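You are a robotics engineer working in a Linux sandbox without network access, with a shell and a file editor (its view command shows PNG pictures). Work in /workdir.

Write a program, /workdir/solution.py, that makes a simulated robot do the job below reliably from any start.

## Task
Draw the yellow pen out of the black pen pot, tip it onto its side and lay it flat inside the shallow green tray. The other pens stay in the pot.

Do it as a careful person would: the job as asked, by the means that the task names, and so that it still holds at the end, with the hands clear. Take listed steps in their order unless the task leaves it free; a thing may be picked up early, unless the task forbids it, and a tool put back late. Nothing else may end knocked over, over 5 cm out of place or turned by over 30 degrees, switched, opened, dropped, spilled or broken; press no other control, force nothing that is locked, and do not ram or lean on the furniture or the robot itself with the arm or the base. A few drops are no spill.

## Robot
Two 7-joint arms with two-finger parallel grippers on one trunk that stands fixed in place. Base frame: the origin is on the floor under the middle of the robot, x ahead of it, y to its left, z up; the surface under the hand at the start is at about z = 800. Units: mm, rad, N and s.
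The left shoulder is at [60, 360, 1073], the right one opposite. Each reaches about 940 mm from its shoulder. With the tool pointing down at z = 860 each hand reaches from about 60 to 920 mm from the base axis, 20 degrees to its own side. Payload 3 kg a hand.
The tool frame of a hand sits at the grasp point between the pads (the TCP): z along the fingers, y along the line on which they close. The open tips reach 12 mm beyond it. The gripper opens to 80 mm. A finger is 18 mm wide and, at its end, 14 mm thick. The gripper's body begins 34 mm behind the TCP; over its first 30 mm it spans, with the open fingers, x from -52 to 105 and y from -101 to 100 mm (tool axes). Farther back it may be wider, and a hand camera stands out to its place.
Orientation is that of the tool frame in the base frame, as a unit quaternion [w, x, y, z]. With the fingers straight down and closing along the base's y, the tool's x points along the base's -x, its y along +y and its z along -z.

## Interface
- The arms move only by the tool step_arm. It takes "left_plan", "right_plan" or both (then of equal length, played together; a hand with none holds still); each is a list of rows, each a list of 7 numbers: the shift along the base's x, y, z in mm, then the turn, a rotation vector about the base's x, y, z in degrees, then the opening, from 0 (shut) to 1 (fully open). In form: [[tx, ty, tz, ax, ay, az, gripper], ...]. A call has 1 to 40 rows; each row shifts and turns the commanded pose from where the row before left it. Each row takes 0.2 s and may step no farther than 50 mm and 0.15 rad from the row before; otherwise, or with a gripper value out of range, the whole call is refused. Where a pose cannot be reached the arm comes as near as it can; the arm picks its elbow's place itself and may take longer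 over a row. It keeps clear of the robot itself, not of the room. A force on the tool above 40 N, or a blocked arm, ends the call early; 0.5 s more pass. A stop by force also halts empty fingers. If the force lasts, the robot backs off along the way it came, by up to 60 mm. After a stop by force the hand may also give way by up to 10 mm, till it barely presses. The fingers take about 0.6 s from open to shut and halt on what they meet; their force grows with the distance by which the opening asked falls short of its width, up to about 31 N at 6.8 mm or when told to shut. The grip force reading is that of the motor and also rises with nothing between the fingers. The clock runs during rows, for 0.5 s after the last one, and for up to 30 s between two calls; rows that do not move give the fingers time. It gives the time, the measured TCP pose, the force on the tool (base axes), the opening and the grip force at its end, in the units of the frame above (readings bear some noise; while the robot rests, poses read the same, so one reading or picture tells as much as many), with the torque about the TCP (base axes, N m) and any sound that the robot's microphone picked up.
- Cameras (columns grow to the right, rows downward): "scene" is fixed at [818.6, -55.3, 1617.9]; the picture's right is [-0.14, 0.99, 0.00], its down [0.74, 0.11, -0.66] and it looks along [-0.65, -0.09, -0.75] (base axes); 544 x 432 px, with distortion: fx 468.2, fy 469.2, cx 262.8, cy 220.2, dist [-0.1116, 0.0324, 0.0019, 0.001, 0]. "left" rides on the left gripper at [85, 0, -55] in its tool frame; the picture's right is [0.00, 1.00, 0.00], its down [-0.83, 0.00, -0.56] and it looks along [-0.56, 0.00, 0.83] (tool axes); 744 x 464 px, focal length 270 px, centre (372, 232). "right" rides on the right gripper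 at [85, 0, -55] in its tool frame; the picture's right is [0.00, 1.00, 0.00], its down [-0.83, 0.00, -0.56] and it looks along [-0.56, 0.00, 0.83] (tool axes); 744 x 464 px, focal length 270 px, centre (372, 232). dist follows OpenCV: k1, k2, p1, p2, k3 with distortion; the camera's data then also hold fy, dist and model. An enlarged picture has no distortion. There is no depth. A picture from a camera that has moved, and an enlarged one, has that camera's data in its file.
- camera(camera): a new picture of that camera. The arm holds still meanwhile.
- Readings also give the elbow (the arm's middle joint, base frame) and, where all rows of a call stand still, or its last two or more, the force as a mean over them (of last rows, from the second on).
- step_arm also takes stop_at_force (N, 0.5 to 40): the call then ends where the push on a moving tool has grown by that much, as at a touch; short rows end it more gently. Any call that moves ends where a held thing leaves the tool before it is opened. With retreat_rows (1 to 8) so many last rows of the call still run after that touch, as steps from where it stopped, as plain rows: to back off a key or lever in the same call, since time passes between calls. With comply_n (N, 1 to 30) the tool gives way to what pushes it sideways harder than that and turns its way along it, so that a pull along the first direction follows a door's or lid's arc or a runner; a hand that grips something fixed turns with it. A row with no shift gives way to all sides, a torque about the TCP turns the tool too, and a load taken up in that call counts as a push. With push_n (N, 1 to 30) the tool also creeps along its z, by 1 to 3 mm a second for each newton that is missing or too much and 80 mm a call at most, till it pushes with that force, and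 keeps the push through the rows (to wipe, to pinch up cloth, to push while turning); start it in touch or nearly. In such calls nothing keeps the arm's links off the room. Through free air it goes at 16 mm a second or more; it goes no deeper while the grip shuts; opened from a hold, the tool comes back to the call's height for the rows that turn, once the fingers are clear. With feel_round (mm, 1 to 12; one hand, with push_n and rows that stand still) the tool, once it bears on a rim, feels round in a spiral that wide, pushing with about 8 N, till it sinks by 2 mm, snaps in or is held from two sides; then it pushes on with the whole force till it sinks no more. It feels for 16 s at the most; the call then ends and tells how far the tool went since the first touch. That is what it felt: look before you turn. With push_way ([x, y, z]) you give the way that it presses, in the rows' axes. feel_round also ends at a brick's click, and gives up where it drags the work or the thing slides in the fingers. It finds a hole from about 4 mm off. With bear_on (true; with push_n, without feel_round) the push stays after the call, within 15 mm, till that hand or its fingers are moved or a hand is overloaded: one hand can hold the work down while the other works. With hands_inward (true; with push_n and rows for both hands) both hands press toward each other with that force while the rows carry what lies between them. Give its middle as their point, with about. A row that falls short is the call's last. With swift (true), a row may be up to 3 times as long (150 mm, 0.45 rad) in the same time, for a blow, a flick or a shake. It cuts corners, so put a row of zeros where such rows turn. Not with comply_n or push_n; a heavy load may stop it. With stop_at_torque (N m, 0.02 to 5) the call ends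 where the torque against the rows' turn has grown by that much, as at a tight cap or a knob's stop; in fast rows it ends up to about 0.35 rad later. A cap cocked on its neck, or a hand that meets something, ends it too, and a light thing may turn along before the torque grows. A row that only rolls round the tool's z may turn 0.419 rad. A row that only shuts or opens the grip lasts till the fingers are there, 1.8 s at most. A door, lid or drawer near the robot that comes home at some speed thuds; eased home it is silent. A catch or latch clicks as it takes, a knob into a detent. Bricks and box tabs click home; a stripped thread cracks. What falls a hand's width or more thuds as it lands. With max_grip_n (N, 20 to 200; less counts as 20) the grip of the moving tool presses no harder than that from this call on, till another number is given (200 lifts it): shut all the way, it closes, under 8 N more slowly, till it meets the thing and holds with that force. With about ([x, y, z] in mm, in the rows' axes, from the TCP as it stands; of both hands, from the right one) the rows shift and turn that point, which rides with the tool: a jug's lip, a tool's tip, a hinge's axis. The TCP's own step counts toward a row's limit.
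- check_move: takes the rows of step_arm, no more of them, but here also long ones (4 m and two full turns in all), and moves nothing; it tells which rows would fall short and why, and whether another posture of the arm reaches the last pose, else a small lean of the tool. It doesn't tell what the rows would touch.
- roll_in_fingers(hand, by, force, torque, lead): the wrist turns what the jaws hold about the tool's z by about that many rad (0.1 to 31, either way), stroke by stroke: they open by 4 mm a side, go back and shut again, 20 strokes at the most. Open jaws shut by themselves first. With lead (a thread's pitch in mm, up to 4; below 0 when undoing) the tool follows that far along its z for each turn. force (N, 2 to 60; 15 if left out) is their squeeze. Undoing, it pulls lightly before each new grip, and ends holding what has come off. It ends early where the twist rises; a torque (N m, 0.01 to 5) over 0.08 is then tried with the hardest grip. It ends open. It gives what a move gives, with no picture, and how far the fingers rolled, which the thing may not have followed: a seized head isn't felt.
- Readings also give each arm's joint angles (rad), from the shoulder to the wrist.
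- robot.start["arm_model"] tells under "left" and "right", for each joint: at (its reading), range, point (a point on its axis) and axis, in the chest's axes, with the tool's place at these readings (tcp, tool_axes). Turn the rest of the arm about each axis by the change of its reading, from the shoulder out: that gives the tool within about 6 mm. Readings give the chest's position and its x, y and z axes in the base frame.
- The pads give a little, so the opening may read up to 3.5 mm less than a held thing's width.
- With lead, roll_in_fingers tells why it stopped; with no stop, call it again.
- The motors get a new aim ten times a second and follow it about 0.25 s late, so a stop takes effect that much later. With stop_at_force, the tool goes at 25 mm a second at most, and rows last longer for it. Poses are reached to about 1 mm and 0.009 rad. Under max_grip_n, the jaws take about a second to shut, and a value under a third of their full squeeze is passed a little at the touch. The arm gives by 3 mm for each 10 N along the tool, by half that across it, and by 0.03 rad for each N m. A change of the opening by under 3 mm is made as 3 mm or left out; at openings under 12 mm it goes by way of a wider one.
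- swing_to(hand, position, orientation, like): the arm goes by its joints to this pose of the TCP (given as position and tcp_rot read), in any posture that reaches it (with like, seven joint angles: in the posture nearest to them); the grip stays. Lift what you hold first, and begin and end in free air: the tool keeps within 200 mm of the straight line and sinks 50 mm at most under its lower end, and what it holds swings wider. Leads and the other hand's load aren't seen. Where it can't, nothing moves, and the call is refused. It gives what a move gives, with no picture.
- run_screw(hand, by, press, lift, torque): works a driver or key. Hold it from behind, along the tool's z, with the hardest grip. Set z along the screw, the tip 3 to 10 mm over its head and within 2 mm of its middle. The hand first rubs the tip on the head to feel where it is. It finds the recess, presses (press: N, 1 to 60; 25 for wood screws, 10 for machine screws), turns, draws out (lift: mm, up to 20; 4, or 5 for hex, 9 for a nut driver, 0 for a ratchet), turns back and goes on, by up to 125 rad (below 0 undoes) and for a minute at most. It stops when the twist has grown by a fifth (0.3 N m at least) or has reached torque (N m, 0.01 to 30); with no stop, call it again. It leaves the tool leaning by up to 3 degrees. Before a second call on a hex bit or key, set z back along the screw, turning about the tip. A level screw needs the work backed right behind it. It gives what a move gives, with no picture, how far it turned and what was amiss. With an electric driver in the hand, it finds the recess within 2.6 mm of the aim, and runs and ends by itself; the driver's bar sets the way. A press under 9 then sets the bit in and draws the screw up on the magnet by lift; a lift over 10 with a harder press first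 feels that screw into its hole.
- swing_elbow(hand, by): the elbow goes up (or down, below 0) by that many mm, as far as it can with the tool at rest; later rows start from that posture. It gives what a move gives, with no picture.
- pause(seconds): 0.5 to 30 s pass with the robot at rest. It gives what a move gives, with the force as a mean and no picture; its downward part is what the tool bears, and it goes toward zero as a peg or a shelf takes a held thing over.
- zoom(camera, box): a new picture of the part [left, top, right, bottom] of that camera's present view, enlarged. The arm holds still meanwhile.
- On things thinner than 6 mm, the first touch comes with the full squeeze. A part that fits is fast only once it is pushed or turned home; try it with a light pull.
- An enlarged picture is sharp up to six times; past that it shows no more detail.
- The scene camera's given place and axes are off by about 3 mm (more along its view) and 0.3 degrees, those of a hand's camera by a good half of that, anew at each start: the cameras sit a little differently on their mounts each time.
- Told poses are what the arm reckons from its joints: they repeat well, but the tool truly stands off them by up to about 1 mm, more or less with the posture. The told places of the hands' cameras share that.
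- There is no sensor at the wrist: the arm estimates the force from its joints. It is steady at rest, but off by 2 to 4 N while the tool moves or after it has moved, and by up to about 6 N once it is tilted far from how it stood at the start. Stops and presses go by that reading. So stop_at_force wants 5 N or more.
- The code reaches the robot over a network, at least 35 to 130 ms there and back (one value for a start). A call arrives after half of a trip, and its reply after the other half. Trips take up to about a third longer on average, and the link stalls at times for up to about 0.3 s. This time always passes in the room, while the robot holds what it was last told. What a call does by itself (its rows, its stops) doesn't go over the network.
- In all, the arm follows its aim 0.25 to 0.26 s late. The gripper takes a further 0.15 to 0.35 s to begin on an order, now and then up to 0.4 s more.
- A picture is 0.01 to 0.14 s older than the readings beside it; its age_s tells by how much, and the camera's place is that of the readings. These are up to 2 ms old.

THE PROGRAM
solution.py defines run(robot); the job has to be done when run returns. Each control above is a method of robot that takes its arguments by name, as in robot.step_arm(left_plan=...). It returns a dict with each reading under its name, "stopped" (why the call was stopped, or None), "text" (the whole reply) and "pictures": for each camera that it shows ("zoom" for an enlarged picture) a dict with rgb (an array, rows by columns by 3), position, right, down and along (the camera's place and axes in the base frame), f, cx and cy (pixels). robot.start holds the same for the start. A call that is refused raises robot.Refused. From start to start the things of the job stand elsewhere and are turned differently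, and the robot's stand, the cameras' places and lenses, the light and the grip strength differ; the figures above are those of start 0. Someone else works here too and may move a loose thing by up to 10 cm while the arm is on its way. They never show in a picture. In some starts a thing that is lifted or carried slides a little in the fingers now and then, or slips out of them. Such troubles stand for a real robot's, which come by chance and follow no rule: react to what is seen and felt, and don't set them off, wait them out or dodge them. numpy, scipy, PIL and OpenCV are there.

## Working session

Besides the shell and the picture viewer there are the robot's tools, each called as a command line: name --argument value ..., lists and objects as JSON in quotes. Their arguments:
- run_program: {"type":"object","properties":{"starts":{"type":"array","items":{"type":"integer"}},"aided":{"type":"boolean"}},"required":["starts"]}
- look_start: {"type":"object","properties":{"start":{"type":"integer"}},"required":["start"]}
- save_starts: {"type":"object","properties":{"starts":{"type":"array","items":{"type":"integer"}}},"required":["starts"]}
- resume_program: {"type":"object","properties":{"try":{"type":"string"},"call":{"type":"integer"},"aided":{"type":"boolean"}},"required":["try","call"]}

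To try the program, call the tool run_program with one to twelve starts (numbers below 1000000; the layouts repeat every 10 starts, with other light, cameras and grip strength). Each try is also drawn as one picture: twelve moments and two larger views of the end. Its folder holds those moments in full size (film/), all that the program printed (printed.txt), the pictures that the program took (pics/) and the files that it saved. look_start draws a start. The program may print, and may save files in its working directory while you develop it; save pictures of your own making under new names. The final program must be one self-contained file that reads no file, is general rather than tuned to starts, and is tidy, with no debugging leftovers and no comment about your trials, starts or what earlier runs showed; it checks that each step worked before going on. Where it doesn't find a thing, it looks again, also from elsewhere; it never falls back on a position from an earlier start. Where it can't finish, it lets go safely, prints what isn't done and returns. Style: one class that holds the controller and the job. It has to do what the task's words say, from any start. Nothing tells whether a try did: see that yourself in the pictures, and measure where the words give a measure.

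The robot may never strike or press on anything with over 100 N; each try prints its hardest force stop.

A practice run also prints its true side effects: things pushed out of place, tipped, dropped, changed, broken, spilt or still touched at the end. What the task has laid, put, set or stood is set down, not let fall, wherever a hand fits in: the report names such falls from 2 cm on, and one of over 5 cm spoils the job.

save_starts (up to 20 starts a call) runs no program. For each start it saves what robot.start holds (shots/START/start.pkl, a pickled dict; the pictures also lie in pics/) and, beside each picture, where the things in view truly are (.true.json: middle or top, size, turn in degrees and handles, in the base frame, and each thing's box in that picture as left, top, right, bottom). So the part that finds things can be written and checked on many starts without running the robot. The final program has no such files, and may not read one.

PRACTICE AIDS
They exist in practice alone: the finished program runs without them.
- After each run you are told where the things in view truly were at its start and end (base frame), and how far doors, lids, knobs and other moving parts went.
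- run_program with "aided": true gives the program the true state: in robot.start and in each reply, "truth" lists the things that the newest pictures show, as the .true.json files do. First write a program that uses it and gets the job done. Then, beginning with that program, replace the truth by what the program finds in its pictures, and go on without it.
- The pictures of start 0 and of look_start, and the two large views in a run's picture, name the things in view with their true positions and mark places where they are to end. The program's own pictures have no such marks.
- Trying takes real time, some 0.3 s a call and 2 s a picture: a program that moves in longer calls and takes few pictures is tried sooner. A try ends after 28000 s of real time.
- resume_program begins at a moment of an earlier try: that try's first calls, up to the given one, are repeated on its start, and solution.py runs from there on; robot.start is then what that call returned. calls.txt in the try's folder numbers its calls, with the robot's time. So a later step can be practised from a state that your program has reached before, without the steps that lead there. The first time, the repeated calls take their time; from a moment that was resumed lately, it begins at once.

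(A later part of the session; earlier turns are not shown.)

```bash
cd /workdir/dev && cat tail.py
```

```text
# ---------------------------------------------------------------- the hand

SHOULDER = {"left": np.array([60.0, 360.0, 1073.0]), "right": np.array([60.0, -360.0, 1073.0])}
INWARD = {"left": -1.0, "right": 1.0}
OTHER = {"left": "right", "right": "left"}
FULL_OPENING = 80.0
TRAVEL_Z = TABLE_Z + 245
RELEASE_OPENING = 26.0
FLOOR_GAP = 3.0
HOVER = 105.0


def tool_axes(axis, way, slant):
    """Fingers that come in along way and meet a pen of this axis at slant degrees.

    The camera is on the side of the pen's lower end.
    """
    way = unit(way - axis * (way @ axis))
    sine, cosine = np.sin(np.radians(slant)), np.cos(np.radians(slant))
    z, x = way * sine - axis * cosine, -way * cosine - axis * sine
    return np.column_stack([x, np.cross(z, x), z])


def facing(angle):
    """Fingers straight down, with the camera looking out toward this heading."""
    return tool_axes(UP, heading(angle), 0.0)


def moved(pose, shift):
    return pose[0] + shift, pose[1]


def swing_and_twist(hand, axes):
    """The tool's lean from straight down and its roll, in rad, wound as that wrist can turn."""
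    swing = Rotation.align_vectors([axes[:, 2]], [-UP])[0]
    twist = wrapped(bearing(swing.inv().apply(-axes[:, 0])), 65 * INWARD[hand])
    return np.append(swing.as_rotvec(), np.radians(twist))


def path(hand, start, goal, shares):
    """The poses at these shares of the way from one pose to another."""
    first, last = swing_and_twist(hand, start[1]), swing_and_twist(hand, goal[1])
    poses = []
    for share in shares:
        turn = first + share * (last - first)
        axes = Rotation.from_rotvec(turn[:3]).as_matrix() @ facing(np.degrees(turn[3]))
        poses.append((start[0] + share * (goal[0] - start[0]), axes))
    return poses


def steps_needed(hand, start, goal, stride, turn):
    change = swing_and_twist(hand, goal[1]) - swing_and_twist(hand, start[1])
    angle = np.linalg.norm(change[:3]) + abs(change[3])
    return int(np.ceil(max(1.0, np.linalg.norm(goal[0] - start[0]) / stride, angle / turn)))


def rows_along(poses, opening):
    return [[*map(float, after[0] - before[0]),
             *map(float, Rotation.from_matrix(after[1] @ before[1].T).as_rotvec(degrees=True)),
             opening / FULL_OPENING] for before, after in zip(poses, poses[1:])]


def hand_boxes(opening):
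    """Lower and upper corners, in tool axes, of boxes that enclose the hand."""
    boxes = [[(-20, -102, -135), (20, 102, -34)], [(-46, -46, -230), (46, 46, -100)],
             [(-53, -18, -84), (-18, 18, -45)], [(20, -7, -100), (80, 7, -66)],
             [(72, -15, -85), (111, 15, -49)]]
    finger = [(0, 14.5, -8, 12), (8, 20, -16, -8), (10, 26, -35, -16)]
    for side, (inner, outer, back, front) in product((1, -1), finger):
        low, high = sorted([side * (opening / 2 + inner), side * (opening / 2 + outer)])
        boxes.append([(-9.5, low, back), (9.5, high, front)])
    return np.array(boxes, float)


def reach_below(axes, opening):
    """How far the hand's lowest corner lies under the TCP."""
    return -np.min(hand_boxes(opening) * axes[2], axis=1).sum(axis=1).min()


def clearance(poses, opening, balls):
    """The least gap between the hand, at any of the poses, and balls given as x, y, z, radius."""
    boxes = hand_boxes(opening)
    gaps = []
    for position, axes in poses:
        local = ((balls[:, :3] - position) @ axes)[:, None]
        outside = np.maximum(np.maximum(boxes[:, 0] - local, local - boxes[:, 1]), 0)
        gaps.append((np.linalg.norm(outside, axis=2) - balls[:, 3:]).min(initial=np.inf))
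    return min(gaps)


def string_of_balls(start, end, radius):
    count = 2 + int(np.linalg.norm(end - start) / 5)
    return np.column_stack([np.linspace(start, end, count), np.full(count, radius)])


def pen_ends(middle, axis):
    return middle - axis * PEN_LENGTH / 2, middle + axis * PEN_LENGTH / 2


def stands(cap):
    return cap[2] > TABLE_Z + POT_HEIGHT


def room_in_tray(tray, middle, axis):
    """How far inside the tray's walls a pen stays; below zero if it sticks out."""
    ways = np.array([heading(tray.yaw), heading(tray.yaw + 90)])
    offsets = (np.array(pen_ends(middle, axis)) - tray.middle) @ ways.T
    return np.min(TRAY_SIZE / 2 - np.abs(offsets))


# ---------------------------------------------------------------- the job

class PenJob:
    """Moves the arms, looks, and does the job. A step that fails raises RuntimeError."""

    ROUNDS = 10
    STATIONS = [(330, 0), (330, 220), (330, -240), (480, 0), (270, 100), (480, -200)]

    def __init__(self, robot):
        self.robot = robot
        self.readings = robot.start
        self.opening = {"left": FULL_OPENING, "right": FULL_OPENING}
        self.hand = "right"
        self.tray = None
        self.pot = None
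        self.other_pens = {}
        self.grip = None
        self.expected_cap = None
        self.set_down = False

    # ---- arms

    def pose(self, hand=None):
        hand = hand or self.hand
        w, x, y, z = self.readings[f"{hand}_tcp_rot"]
        return (np.array(self.readings[f"{hand}_position"], float),
                Rotation.from_quat([x, y, z, w]).as_matrix())

    def play(self, plans, **options):
        """Play the rows of one or both hands; gives why they were stopped, or None."""
        for first in range(0, len(next(iter(plans.values()))), 40):
            chunk = {f"{hand}_plan": rows[first:first + 40] for hand, rows in plans.items()}
            self.readings = self.robot.step_arm(**chunk, **options)
            if self.readings["stopped"]:
                return self.readings["stopped"]
        return None

    def move_hands(self, goals, stride=30.0, **options):
        """Ease the hands to their poses, by stride mm a row on average, and check they got there."""
        count = max(steps_needed(hand, self.pose(hand), goal, stride, 0.09)
                    for hand, goal in goals.items())
        shares = np.linspace(0, 1, count + 1)
        shares = shares ** 2 * (3 - 2 * shares)
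        stopped = self.play({hand: rows_along(path(hand, self.pose(hand), goal, shares),
                                              self.opening[hand])
                             for hand, goal in goals.items()}, **options)
        if self.grip and not self.holding():
            raise RuntimeError("the pen has left the fingers")
        for hand, goal in goals.items():
            if steps_needed(hand, self.pose(hand), goal, 5.0, 0.07) > 1:
                raise RuntimeError(f"the {hand} hand fell short: {stopped or 'out of reach'}")

    def move(self, goal, stride=30.0, **options):
        self.move_hands({self.hand: goal}, stride, **options)

    def can_reach(self, goals):
        poses = [self.pose()]
        for goal in goals:
            count = steps_needed(self.hand, poses[-1], goal, 200.0, 0.6)
            poses += path(self.hand, poses[-1], goal, np.linspace(0, 1, count + 1)[1:])
        rows = rows_along(poses, self.opening[self.hand])
        try:
            reply = self.robot.check_move(**{f"{self.hand}_plan": rows})
        except self.robot.Refused:
            return False
        return "every row is in reach" in reply["text"]

    def set_opening(self, opening):
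        self.opening[self.hand] = opening
        self.play({self.hand: [[0, 0, 0, 0, 0, 0, opening / FULL_OPENING]] * 2})

    def holding(self):
        return self.opening[self.hand] == 0 and 6 < self.readings[f"{self.hand}_width"] < 15

    def rise(self, height=TRAVEL_Z):
        """Go straight up, if the hand is lower than that."""
        lacking = height - self.pose()[0][2]
        if lacking > 5:
            self.move(moved(self.pose(), UP * lacking), 20.0)

    def use_hand(self, hand):
        """Work with this hand from now on, and send the other one aside."""
        self.hand, idle = hand, OTHER[hand]
        aside = np.array([340.0, -520.0 * INWARD[idle], TRAVEL_Z + 130])
        self.move_hands({idle: (aside, facing(45 * INWARD[idle]))})

    def hand_for(self, cap):
        """A standing pen is taken from the tray's side, a lying one by the nearer hand."""
        return "left" if self.tray.middle[1] + (-cap[1] if stands(cap) else cap[1]) > 0 else "right"

    # ---- looking

    def picture(self, camera=None):
        camera = camera or self.hand
        return self.robot.camera(camera=camera)["pictures"][camera]

    def enlarged(self, view, point, reach):
        """An enlarged picture of what lies within reach of a point in the hand's present view."""
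        size = np.array(view["rgb"].shape[1::-1])
        half = max(reach / max(pixel_size(view, point), 1e-3), 40.0)
        middle = np.clip(project(view, point)[0], 0, size)
        box = np.concatenate([np.maximum(middle - half, 0), np.minimum(middle + half, size)])
        return self.robot.zoom(camera=self.hand, box=box.astype(int).tolist())["pictures"]["zoom"]

    def note_tray(self, pictures):
        """Take the tray's place from the first picture that shows all of it."""
        tray = next(filter(None, map(tray_in, pictures)), None)
        self.tray = tray or self.tray
        return tray is not None

    def survey(self, station):
        """Look over the bench with both hands and the scene camera."""
        self.rise()
        x, y = station
        self.move_hands({hand: (np.array([x, y - 180.0 * INWARD[hand], TRAVEL_Z + 125]), facing(0))
                         for hand in INWARD})
        pictures = [self.picture(camera) for camera in (self.hand, OTHER[self.hand], "scene")]
        self.note_tray(pictures)
        return pictures

    def close_views(self, point):
        """Enlarged pictures of a place from one side after another, growing in number."""
        outward = bearing(point - SHOULDER[self.hand])
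        height = max(TRAVEL_Z, point[2] + 145)
        back = 0.62 * (height + 55 - point[2]) - 85
        views = []
        for offset in (-10, 70, 30, -65, 115):
            angle = outward + offset * INWARD[self.hand]
            goal = np.append((point - heading(angle) * back)[:2], height), facing(angle)
            if self.can_reach([goal]):
                self.move(goal)
                view = self.picture()
                self.note_tray([view])
                views.append(self.enlarged(view, point, 95.0 if stands(point) else 125.0))
                if len(views) > 1:
                    yield views

    def inspect(self, point):
        """The yellow pen, if a close look finds its cap near this point."""
        self.rise()
        for views in self.close_views(point):
            pens = pens_in(views, "yellow")
            if pens:
                pen = min(pens, key=lambda pen: np.linalg.norm(pen.cap - point))
                if pen.upright:
                    self.note_pot(views, pen)
                return pen
            if len(views) == 4 or not any(patches(view, "yellow") for view in views):
                break
        return None

    def note_pot(self, views, yellow):
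        """Find the pens that stand with the yellow one; the pot stands round their lower ends."""
        self.other_pens = {colour: pen for colour in OTHER_PENS
                           for pen in pens_in(views, colour)
                           if pen.upright and np.linalg.norm(pen.cap - yellow.cap) < 4 * POT_RADIUS}
        feet = [pen_ends(pen.middle, pen.axis)[0] for pen in (yellow, *self.other_pens.values())]
        self.pot = np.append(np.mean(feet, axis=0)[:2], TABLE_Z)

    def find_pen(self):
        """Look where the pen should be, else search the bench; the tray is noted on the way."""
        if self.expected_cap is not None:
            pen = self.inspect(self.expected_cap)
            if pen:
                return pen
        pictures, tried = [], []
        for station in self.STATIONS:
            pictures = self.survey(station) + pictures[:2]
            if self.tray is None:
                continue
            spots = [spot for spot in cap_spots(pictures, "yellow")
                     if all(np.linalg.norm(spot.point - point) > 30 for point in tried)]
            for spot in spots[:3]:
                tried.append(spot.point)
                self.use_hand(self.hand_for(spot.point))
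                pen = self.inspect(spot.point)
                if pen:
                    return pen
        raise LookupError(f"the {'yellow pen' if self.tray else 'green tray'} cannot be found")

    def tray_below(self):
        """Find the tray afresh while the pen is held, from higher up and aside if need be."""
        above = self.pose()
        for shift in ((0, 0, 0), (0, 0, 130), (40, 130, 180), (40, -130, 180)):
            if any(shift):
                goal = moved(above, np.array(shift, float))
                if not self.can_reach([goal]):
                    continue
                self.move(goal)
            if self.note_tray(self.picture(camera) for camera in (self.hand, "scene")):
                return
        raise LookupError("the green tray cannot be found")

    def green_below(self, place):
        """Whether the tray's floor is seen on both sides of where the pen is about to lie."""
        view = self.picture()
        side = np.cross(UP, place.way)
        green = colour_mask(view, "tray")
        for offset in (-22.0, 22.0):
            strip = place.middle + side * offset + np.outer(np.linspace(-78, 25, 20), place.way)
            if np.mean(sample(view, green, strip) == 0) > 0.15:
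                return False
        return True

    # ---- planning

    def obstacles(self):
        """The tray's rim, the pot and the other pens, as balls."""
        ends = [self.tray.middle + UP * (TRAY_HEIGHT - 2)
                + heading(self.tray.yaw) * long * (TRAY_SIZE[0] / 2 - 1.5)
                + heading(self.tray.yaw + 90) * wide * (TRAY_SIZE[1] / 2 - 1.5)
                for long, wide in ((1, 1), (1, -1), (-1, -1), (-1, 1), (1, 1))]
        balls = [string_of_balls(start, end, 2.0) for start, end in zip(ends, ends[1:])]
        balls += [string_of_balls(*pen_ends(pen.middle, pen.axis), PEN_RADIUS)
                  for pen in self.other_pens.values()]
        if self.pot is not None:
            balls += [[[*(self.pot + heading(angle) * POT_RADIUS + UP * height), 4.0]]
                      for angle in range(0, 360, 15) for height in np.linspace(10, POT_HEIGHT - 3, 5)]
        return np.vstack(balls)

    @staticmethod
    def grasp(pen, grip):
        """The poses clear above the pen, close before it, and at which to shut.

        A standing pen is gripped a little off centre, so that shutting tips it away from the rim.
        """
        axis = pen.axis * grip.sense
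        foot = pen.middle - axis * PEN_LENGTH / 2
        if pen.upright:
            closing = tool_axes(axis, grip.way, grip.slant)[:, 1]
            leaning = heading(bearing(axis)) * min(0.0015 * grip.opening, np.linalg.norm(axis[:2]))
            axis = unit(axis - closing * (closing @ leaning))
        axes = tool_axes(axis, grip.way, grip.slant)
        shut = foot + axis * (PEN_LENGTH / 2 + grip.along) - axes[:, 2] * grip.depth, axes
        return moved(shut, UP * 85 - axes[:, 2] * 80), moved(shut, UP * 30 - axes[:, 2] * 45), shut

    def standing_grips(self, pen):
        """Slanted grips on the cap; best from the side to which the pen leans, clear of the rest."""
        liked = bearing(pen.cap - SHOULDER[self.hand]) + 45 * INWARD[self.hand]
        if np.linalg.norm(pen.axis[:2]) > 0.07:
            inward = bearing(-pen.axis)
            liked = inward + np.clip(wrapped(liked - inward), -50, 50)
        return [SimpleNamespace(way=heading(liked + turn), slant=60.0, sense=1, depth=4.0,
                                along=PEN_LENGTH / 2 - 20, opening=opening,
                                cost=0.06 * abs(turn) + 0.3 * (32 - opening))
                for turn in range(-180, 180, 6) for opening in (32.0, 22.0)]

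    def lying_grips(self, pen):
        """Grips from straight above with the very fingertips; best at the pen's middle."""
        liked = bearing(pen.middle - SHOULDER[self.hand]) + 45 * INWARD[self.hand]
        return [SimpleNamespace(way=-UP, slant=90.0, sense=sense, depth=8.0, along=along,
                                opening=opening,
                                cost=0.1 * abs(along) + 0.2 * (32 - opening) - 0.3 * sense
                                + 0.01 * abs(wrapped(bearing(pen.axis * sense) - liked)))
                for sense in (1, -1) for along in range(-54, 55, 9) for opening in (32.0, 19.0)]

    @staticmethod
    def ways_out(pen, shut, grip):
        """The poses that draw the pen clear, each with its stride.

        A standing pen goes up more steeply than it leans, so that it doesn't rub on the rim and rock
        the pot; once out, its tip swings away from the other pens.
        """
        if not pen.upright:
            return [(moved(shut, UP * HOVER), 14.0)]
        outward = heading(bearing(pen.axis))
        slope = pen.axis @ outward / pen.axis[2]
        way = UP + outward * max(0.0, slope - 0.19)
        eased = moved(shut, way * 10 - outward * min(1.5, 10 * slope))
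        drawn = moved(eased, way * (POT_HEIGHT + 18))
        tipping = Rotation.from_rotvec(unit(np.cross(pen.axis, grip.way)) * np.radians(35))
        tipped = drawn[0] - grip.way * 40 + UP * 10, tipping.as_matrix() @ drawn[1]
        return [(eased, 3.0), (drawn, 12.0), (tipped, 14.0)]

    def plan_grip(self, pen):
        """The grip with the most room from which the arm also reaches the tray, or None."""
        balls = self.obstacles()
        ranked = []
        for grip in self.standing_grips(pen) if pen.upright else self.lying_grips(pen):
            above, ready, shut = self.grasp(pen, grip)
            poses = [above, *path(self.hand, ready, shut, np.linspace(0, 1, 6))]
            gap = clearance(poses, grip.opening, balls)
            if gap > 0.5:
                ranked.append((grip.cost - min(gap, 9.0), grip))
        for _, grip in sorted(ranked, key=lambda entry: entry[0])[:30]:
            legs = list(self.grasp(pen, grip))
            legs += [pose for pose, _ in self.ways_out(pen, legs[-1], grip)]
            if self.can_reach(legs) and self.plan_place(grip, self.tray, TRAY_FLOOR, legs):
                return grip
        return None

    def plan_place(self, grip, area, floor, legs=()):
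        """Where and which way round to lay the pen, after these legs; None if there is no way."""
        balls = self.obstacles()
        start = legs[-1] if legs else self.pose()
        dip = 4.0 if grip.along > 30 else 0.0
        ranked = []
        for half_turn, skew, aside in product((0, 180), range(-40, 41, 10), range(-30, 31, 15)):
            way = heading(area.yaw + half_turn + skew)
            middle = area.middle + heading(area.yaw + 90) * aside + UP * floor
            if room_in_tray(area, middle, way) < 24:
                continue
            axes = tool_axes(unit(way + UP * np.tan(np.radians(dip))), -UP, grip.slant)
            position = middle + way * grip.along - axes[:, 2] * grip.depth
            position[2] = middle[2] + reach_below(axes, RELEASE_OPENING) + FLOOR_GAP
            low = position, axes
            gap = clearance([moved(low, UP * height) for height in (0, 35, 70, HOVER)],
                            RELEASE_OPENING, balls)
            wrist = np.linalg.norm((position - axes[:, 2] * 210 - SHOULDER[self.hand])[:2])
            roll = abs(swing_and_twist(self.hand, axes)[3] - swing_and_twist(self.hand, start[1])[3])
            cost = (0.12 * abs(skew) + 0.12 * abs(aside) + 0.04 * max(0.0, 420 - wrist) + 0.5 * roll
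                    - min(gap, 13.0))
            if gap > 3:
                ranked.append((cost, SimpleNamespace(pose=low, middle=middle, way=way)))
        for _, place in sorted(ranked, key=lambda entry: entry[0])[:16]:
            place.route = self.carrying_route(grip, start, moved(place.pose, UP * HOVER), balls)
            if self.can_reach([*legs, *place.route, place.pose]):
                return place
        return None

    def carrying_route(self, grip, start, hover, balls):
        """Straight to the pose over the tray if hand and pen pass everything, else over the top."""
        poses = path(self.hand, start, hover, np.linspace(0, 1, 16))
        slant = np.radians(grip.slant)
        axis = np.array([-np.sin(slant), 0.0, -np.cos(slant)])
        pen = np.linspace(*pen_ends(np.array([0.0, 0.0, grip.depth]) - axis * grip.along, axis), 10)
        swept = np.vstack([position + pen @ axes.T for position, axes in poses])
        pen_gap = np.min(np.linalg.norm(swept[:, None] - balls[:, :3], axis=2) - balls[:, 3])
        if pen_gap > 35 and clearance(poses, 0.0, balls) > 20:
            return [hover]
        height = max(start[0][2], TRAVEL_Z - 25)
        return [moved(pose, UP * (height - pose[0][2])) for pose in (start, hover)] + [hover]

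    # ---- steps of the job

    def lies_in_tray(self, pen):
        return (abs(pen.axis[2]) < 0.13 and pen.cap[2] < TABLE_Z + TRAY_FLOOR + PEN_RADIUS + 8
                and room_in_tray(self.tray, pen.middle, pen.axis) > 0)

    def settle(self, pen):
        """A pen seen lying about level and low lies flat on the bench or on the tray's floor."""
        floor = TRAY_FLOOR if room_in_tray(self.tray, pen.middle, pen.axis) > 0 else 0.0
        height = TABLE_Z + floor + PEN_RADIUS
        if abs(pen.axis[2]) < 0.07 and abs(pen.cap[2] - height) < 6:
            pen.axis = heading(bearing(pen.axis))
            pen.middle[2] = pen.cap[2] = height
        return pen

    @staticmethod
    def cap_seen_at(pen, view, tolerance):
        """The yellow patch where the cap is thought to be; None if the picture doesn't reach there."""
        ends = pen.cap + np.outer([-1, 1], pen.axis) * (CAP_LENGTH / 2 + tolerance)
        if np.isnan(sample(view, view["rgb"][..., 0], ends)).any():
            return None
        patch = min(patches(view, "yellow"), key=lambda patch: miss(patch, pen.cap), default=None)
        if patch is None or miss(patch, pen.cap) > tolerance:
            raise RuntimeError("the pen is no longer where it was")
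        return patch

    def take(self, pen, grip):
        """Come in on the pen, checking its place on the way, shut on it and draw it clear."""
        self.set_opening(grip.opening)
        above, ready, _ = self.grasp(pen, grip)
        self.move(above)
        self.cap_seen_at(pen, self.picture(), 12.0)
        self.move(ready, 15.0)
        patch = self.cap_seen_at(pen, self.enlarged(self.picture(), pen.cap, 45.0), 8.0)
        if patch:
            pen = self.settle(pen_from(pen.seen + [patch], [pen.axis]) or pen)
        shut = self.grasp(pen, grip)[-1]
        self.move(moved(shut, unit(ready[0] - shut[0]) * 10), 6.0, stop_at_force=10)
        self.move(shut, 1.5, stop_at_force=10)
        if pen.upright:
            self.cap_seen_at(pen, self.picture(), 9.0)
        self.set_opening(0.0)
        if not self.holding():
            raise RuntimeError("the fingers did not get the pen")
        self.grip, self.set_down, self.expected_cap = grip, False, None
        for goal, stride in self.ways_out(pen, shut, grip):
            self.move(goal, stride)

    def lower_and_release(self, place):
        self.move(moved(place.pose, UP * 8), 5.0, stop_at_force=10)
        self.move(place.pose, 1.5, stop_at_force=10)
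        self.expected_cap = place.middle + UP * PEN_RADIUS + place.way * self.grip.sense * (
            PEN_LENGTH - CAP_LENGTH) / 2
        self.grip = None
        self.set_opening(RELEASE_OPENING)
        self.rise()

    def lay(self):
        """Carry the pen over the tray as it stands now, and set it down."""
        for _ in range(5):
            aim = self.tray
            place = self.plan_place(self.grip, aim, TRAY_FLOOR)
            if place is None:
                raise RuntimeError("the hand has no way into the tray")
            for goal in place.route:
                self.move(goal, 22.0)
            self.tray_below()
            if (np.linalg.norm(self.tray.middle - aim.middle) < 6
                    and abs(wrapped(2 * (self.tray.yaw - aim.yaw))) < 10
                    and np.linalg.norm(self.pose()[0][:2] - place.pose[0][:2]) < 10):
                break
        else:
            raise RuntimeError("the tray's place does not settle")
        self.move(moved(place.pose, UP * 40), 12.0)
        if not self.green_below(place):
            raise RuntimeError("the tray is no longer under the pen")
        self.lower_and_release(place)
        self.set_down = True

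    def lay_aside(self):
        """Set the held pen down on the nearest bare part of the bench."""
        self.rise()
        view = self.picture()
        wood = colour_mask(view, "wood")
        here = np.append(self.pose()[0][:2], TABLE_Z)
        around = np.array(list(product(range(-90, 91, 10), range(-90, 91, 10), [0])), float)
        for shift in sorted(around * 2.5, key=np.linalg.norm):
            seen = sample(view, wood, here + shift + around)
            if (here + shift)[0] > 340 and np.mean(seen == 1) > 0.8:
                place = self.plan_place(self.grip, SimpleNamespace(middle=here + shift, yaw=0.0), 0.0)
                if place:
                    for goal in place.route:
                        self.move(goal, 22.0)
                    self.lower_and_release(place)
                    return

    def back_off(self):
        """After a setback: open the fingers if they are empty, and go up."""
        if not self.holding():
            self.grip = None
            if self.opening[self.hand] == 0:
                self.set_opening(RELEASE_OPENING)
        self.rise(self.pose()[0][2] + 70 if self.grip and self.pose()[0][2] < 900 else TRAVEL_Z)

    def missing_pens(self):
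        """The colours of the other pens that are no longer seen standing in the pot."""
        missing = set(self.other_pens)
        if missing:
            for views in self.close_views(self.pot + UP * (PEN_LENGTH - CAP_LENGTH / 2)):
                missing = {colour for colour in missing
                           if not any(pen.upright for pen in pens_in(views, colour))}
                if not missing:
                    break
        return sorted(missing)

    def advance(self):
        """Do what comes next; True once the pen is seen lying in the tray."""
        if self.grip is None:
            pen = self.settle(self.find_pen())
            self.expected_cap = pen.cap
            if self.lies_in_tray(pen) and self.set_down:
                return True
            grip = self.plan_grip(pen)
            if grip is None and self.lies_in_tray(pen):
                print("The pen fell into the tray and lies too near a wall to be laid anew.")
                return True
            if grip is None:
                self.use_hand(OTHER[self.hand])
                raise RuntimeError("that hand has no way to take the pen")
            self.take(pen, grip)
        self.lay()
        return False

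    def run(self):
        setbacks = (RuntimeError, self.robot.Refused)
        reason, upset = None, False
        for _ in range(self.ROUNDS):
            try:
                if upset:
                    upset = False
                    self.back_off()
                if self.advance():
                    return self.finish()
            except setbacks as setback:
                print(f"Setback: {setback}.")
                reason, upset = setback, True
            except LookupError as lost:
                reason = lost
                break
        self.give_up(reason)

    def finish(self):
        print("The yellow pen lies flat in the green tray.")
        try:
            for colour in self.missing_pens():
                print(f"Not done: the {colour} pen is not seen in the pot.")
        except (RuntimeError, self.robot.Refused) as setback:
            print(f"The other pens could not be checked: {setback}.")

    def give_up(self, reason):
        print(f"Not done: the yellow pen is not seen lying in the tray, as {reason}.")
        try:
            self.back_off()
            if self.grip:
                self.lay_aside()
        except (RuntimeError, self.robot.Refused) as setback:
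            print(f"Setback: {setback}.")
        if self.holding():
            print("The pen is still held: there was no safe place to put it down.")


def run(robot):
    PenJob(robot).run()
```

```bash
cd /workdir/dev && cat trace.py build.sh ed.py lp.py mm.py; ls /workdir/runs
```

```text
def run(robot):
    import builtins
    f = open("trace.txt", "w")
    def log(*a):
        f.write(" ".join(str(x) for x in a) + "\n"); f.flush()
    globals()["print"] = lambda *a: (builtins.print(*a), log("PRINT", *a))
    last = {}
    class Spy:
        Refused = robot.Refused
        start = robot.start
        n = 0
        def __getattr__(self, name):
            def call(**kw):
                Spy.n += 1
                r = getattr(robot, name)(**kw)
                if name == "step_arm":
                    for h in ("left", "right"):
                        if h + "_plan" in kw:
                            log(Spy.n, h[0], r["t"], r[h + "_position"], "w", r[h + "_width"], "q", np.round(r[h + "_joint angles"], 1), (r["stopped"] or "")[:110], [l for l in r["text"].split("\n") if "sound" in l or "heard" in l] or "")
                elif name == "check_move" and "every row" not in r["text"]:
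                    log(Spy.n, "check", r["text"][:150])
                elif name != "check_move":
                    log(Spy.n, name, kw.get("camera"))
                    T = r.get("truth") or []
                    for nm in ("key tray", "pen pot", "gel pen"):
                        t = [(t["centre"], t["yaw"], t["tilt"]) for t in T if t["name"] == nm][:1]
                        if t and t != last.get(nm):
                            last[nm] = t; log("     TRUE", nm, t)
                return r
            return call
    def wrap(name, show):
        old = getattr(PenJob, name)
        def new(self, *a, **k):
            r = old(self, *a, **k)
            log("  >>", name, show(self, r))
            return r
        setattr(PenJob, name, new)
    rd = lambda v: np.round(v, 1).tolist()
    wrap("inspect", lambda s, p: p and (rd(p.middle), np.round(p.axis, 2).tolist(), len(p.seen), list(s.other_pens), s.pot is not None and rd(s.pot)))
    wrap("plan_grip", lambda s, g: g and (round(bearing(g.way)), g.along, g.opening, g.sense))
    wrap("plan_place", lambda s, p: p and (rd(p.middle), round(bearing(p.way)), len(p.route)))
    wrap("tray_below", lambda s, r: (rd(s.tray.middle), round(s.tray.yaw)))
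    PenJob(Spy()).run()
#!/bin/bash
cd /workdir/dev
cat head.py tail.py > ../solution.py
if [ "$1" = trace ]; then cat trace.py >> ../solution.py; fi
python3 -m py_compile ../solution.py && echo built
class F:
    def __init__(s,n): s.n='/workdir/dev/'+n; s.t=open(s.n).read()
    def rep(s,a,b):
        assert s.t.count(a)==1,(s.t.count(a),a); s.t=s.t.replace(a,b); open(s.n,'w').write(s.t)
    def between(s,a,b,new):
        assert s.t.count(a)==1,(s.t.count(a),a)
        i=s.t.index(a); j=s.t.index(b,i+1); s.t=s.t[:i]+new+s.t[j:]; open(s.n,'w').write(s.t)
import json,glob,cv2,numpy as np
def load(f):
    p={k:(np.array(v) if isinstance(v,list) else v) for k,v in json.load(open(f[:-4]+'.json')).items()}
    p['rgb']=cv2.imread(f)[...,::-1].copy(); return p
def pics(d): return sorted(glob.glob(f'/workdir/runs/{d}/pics/*.png'))
import sys,cv2,numpy as np
ims=[]
for a in sys.argv[1:]:
    d,n=a.split(':')
    for k in n.split(','):
        import glob
        f=glob.glob(f'/workdir/runs/{d}/pics/{int(k):03d}_*.png')[0]
        im=cv2.resize(cv2.imread(f),(446,278),interpolation=cv2.INTER_AREA); cv2.putText(im,d[-4:]+':'+k,(5,20),0,.6,(255,0,255),2); ims.append(im)
while len(ims)%3: ims.append(ims[0]*0)
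cv2.imwrite('/workdir/pics/m.png',np.vstack([np.hstack(ims[i:i+3]) for i in range(0,len(ims),3)]))
002_start0
003_start0
004_start1
004_start2
004_start3
004_start4
004_start5
004_start6
004_start7
004_start8
004_start9
005_start15
005_start21
006_start15
006_start21
007_start15
007_start21
007_start32
007_start43
```

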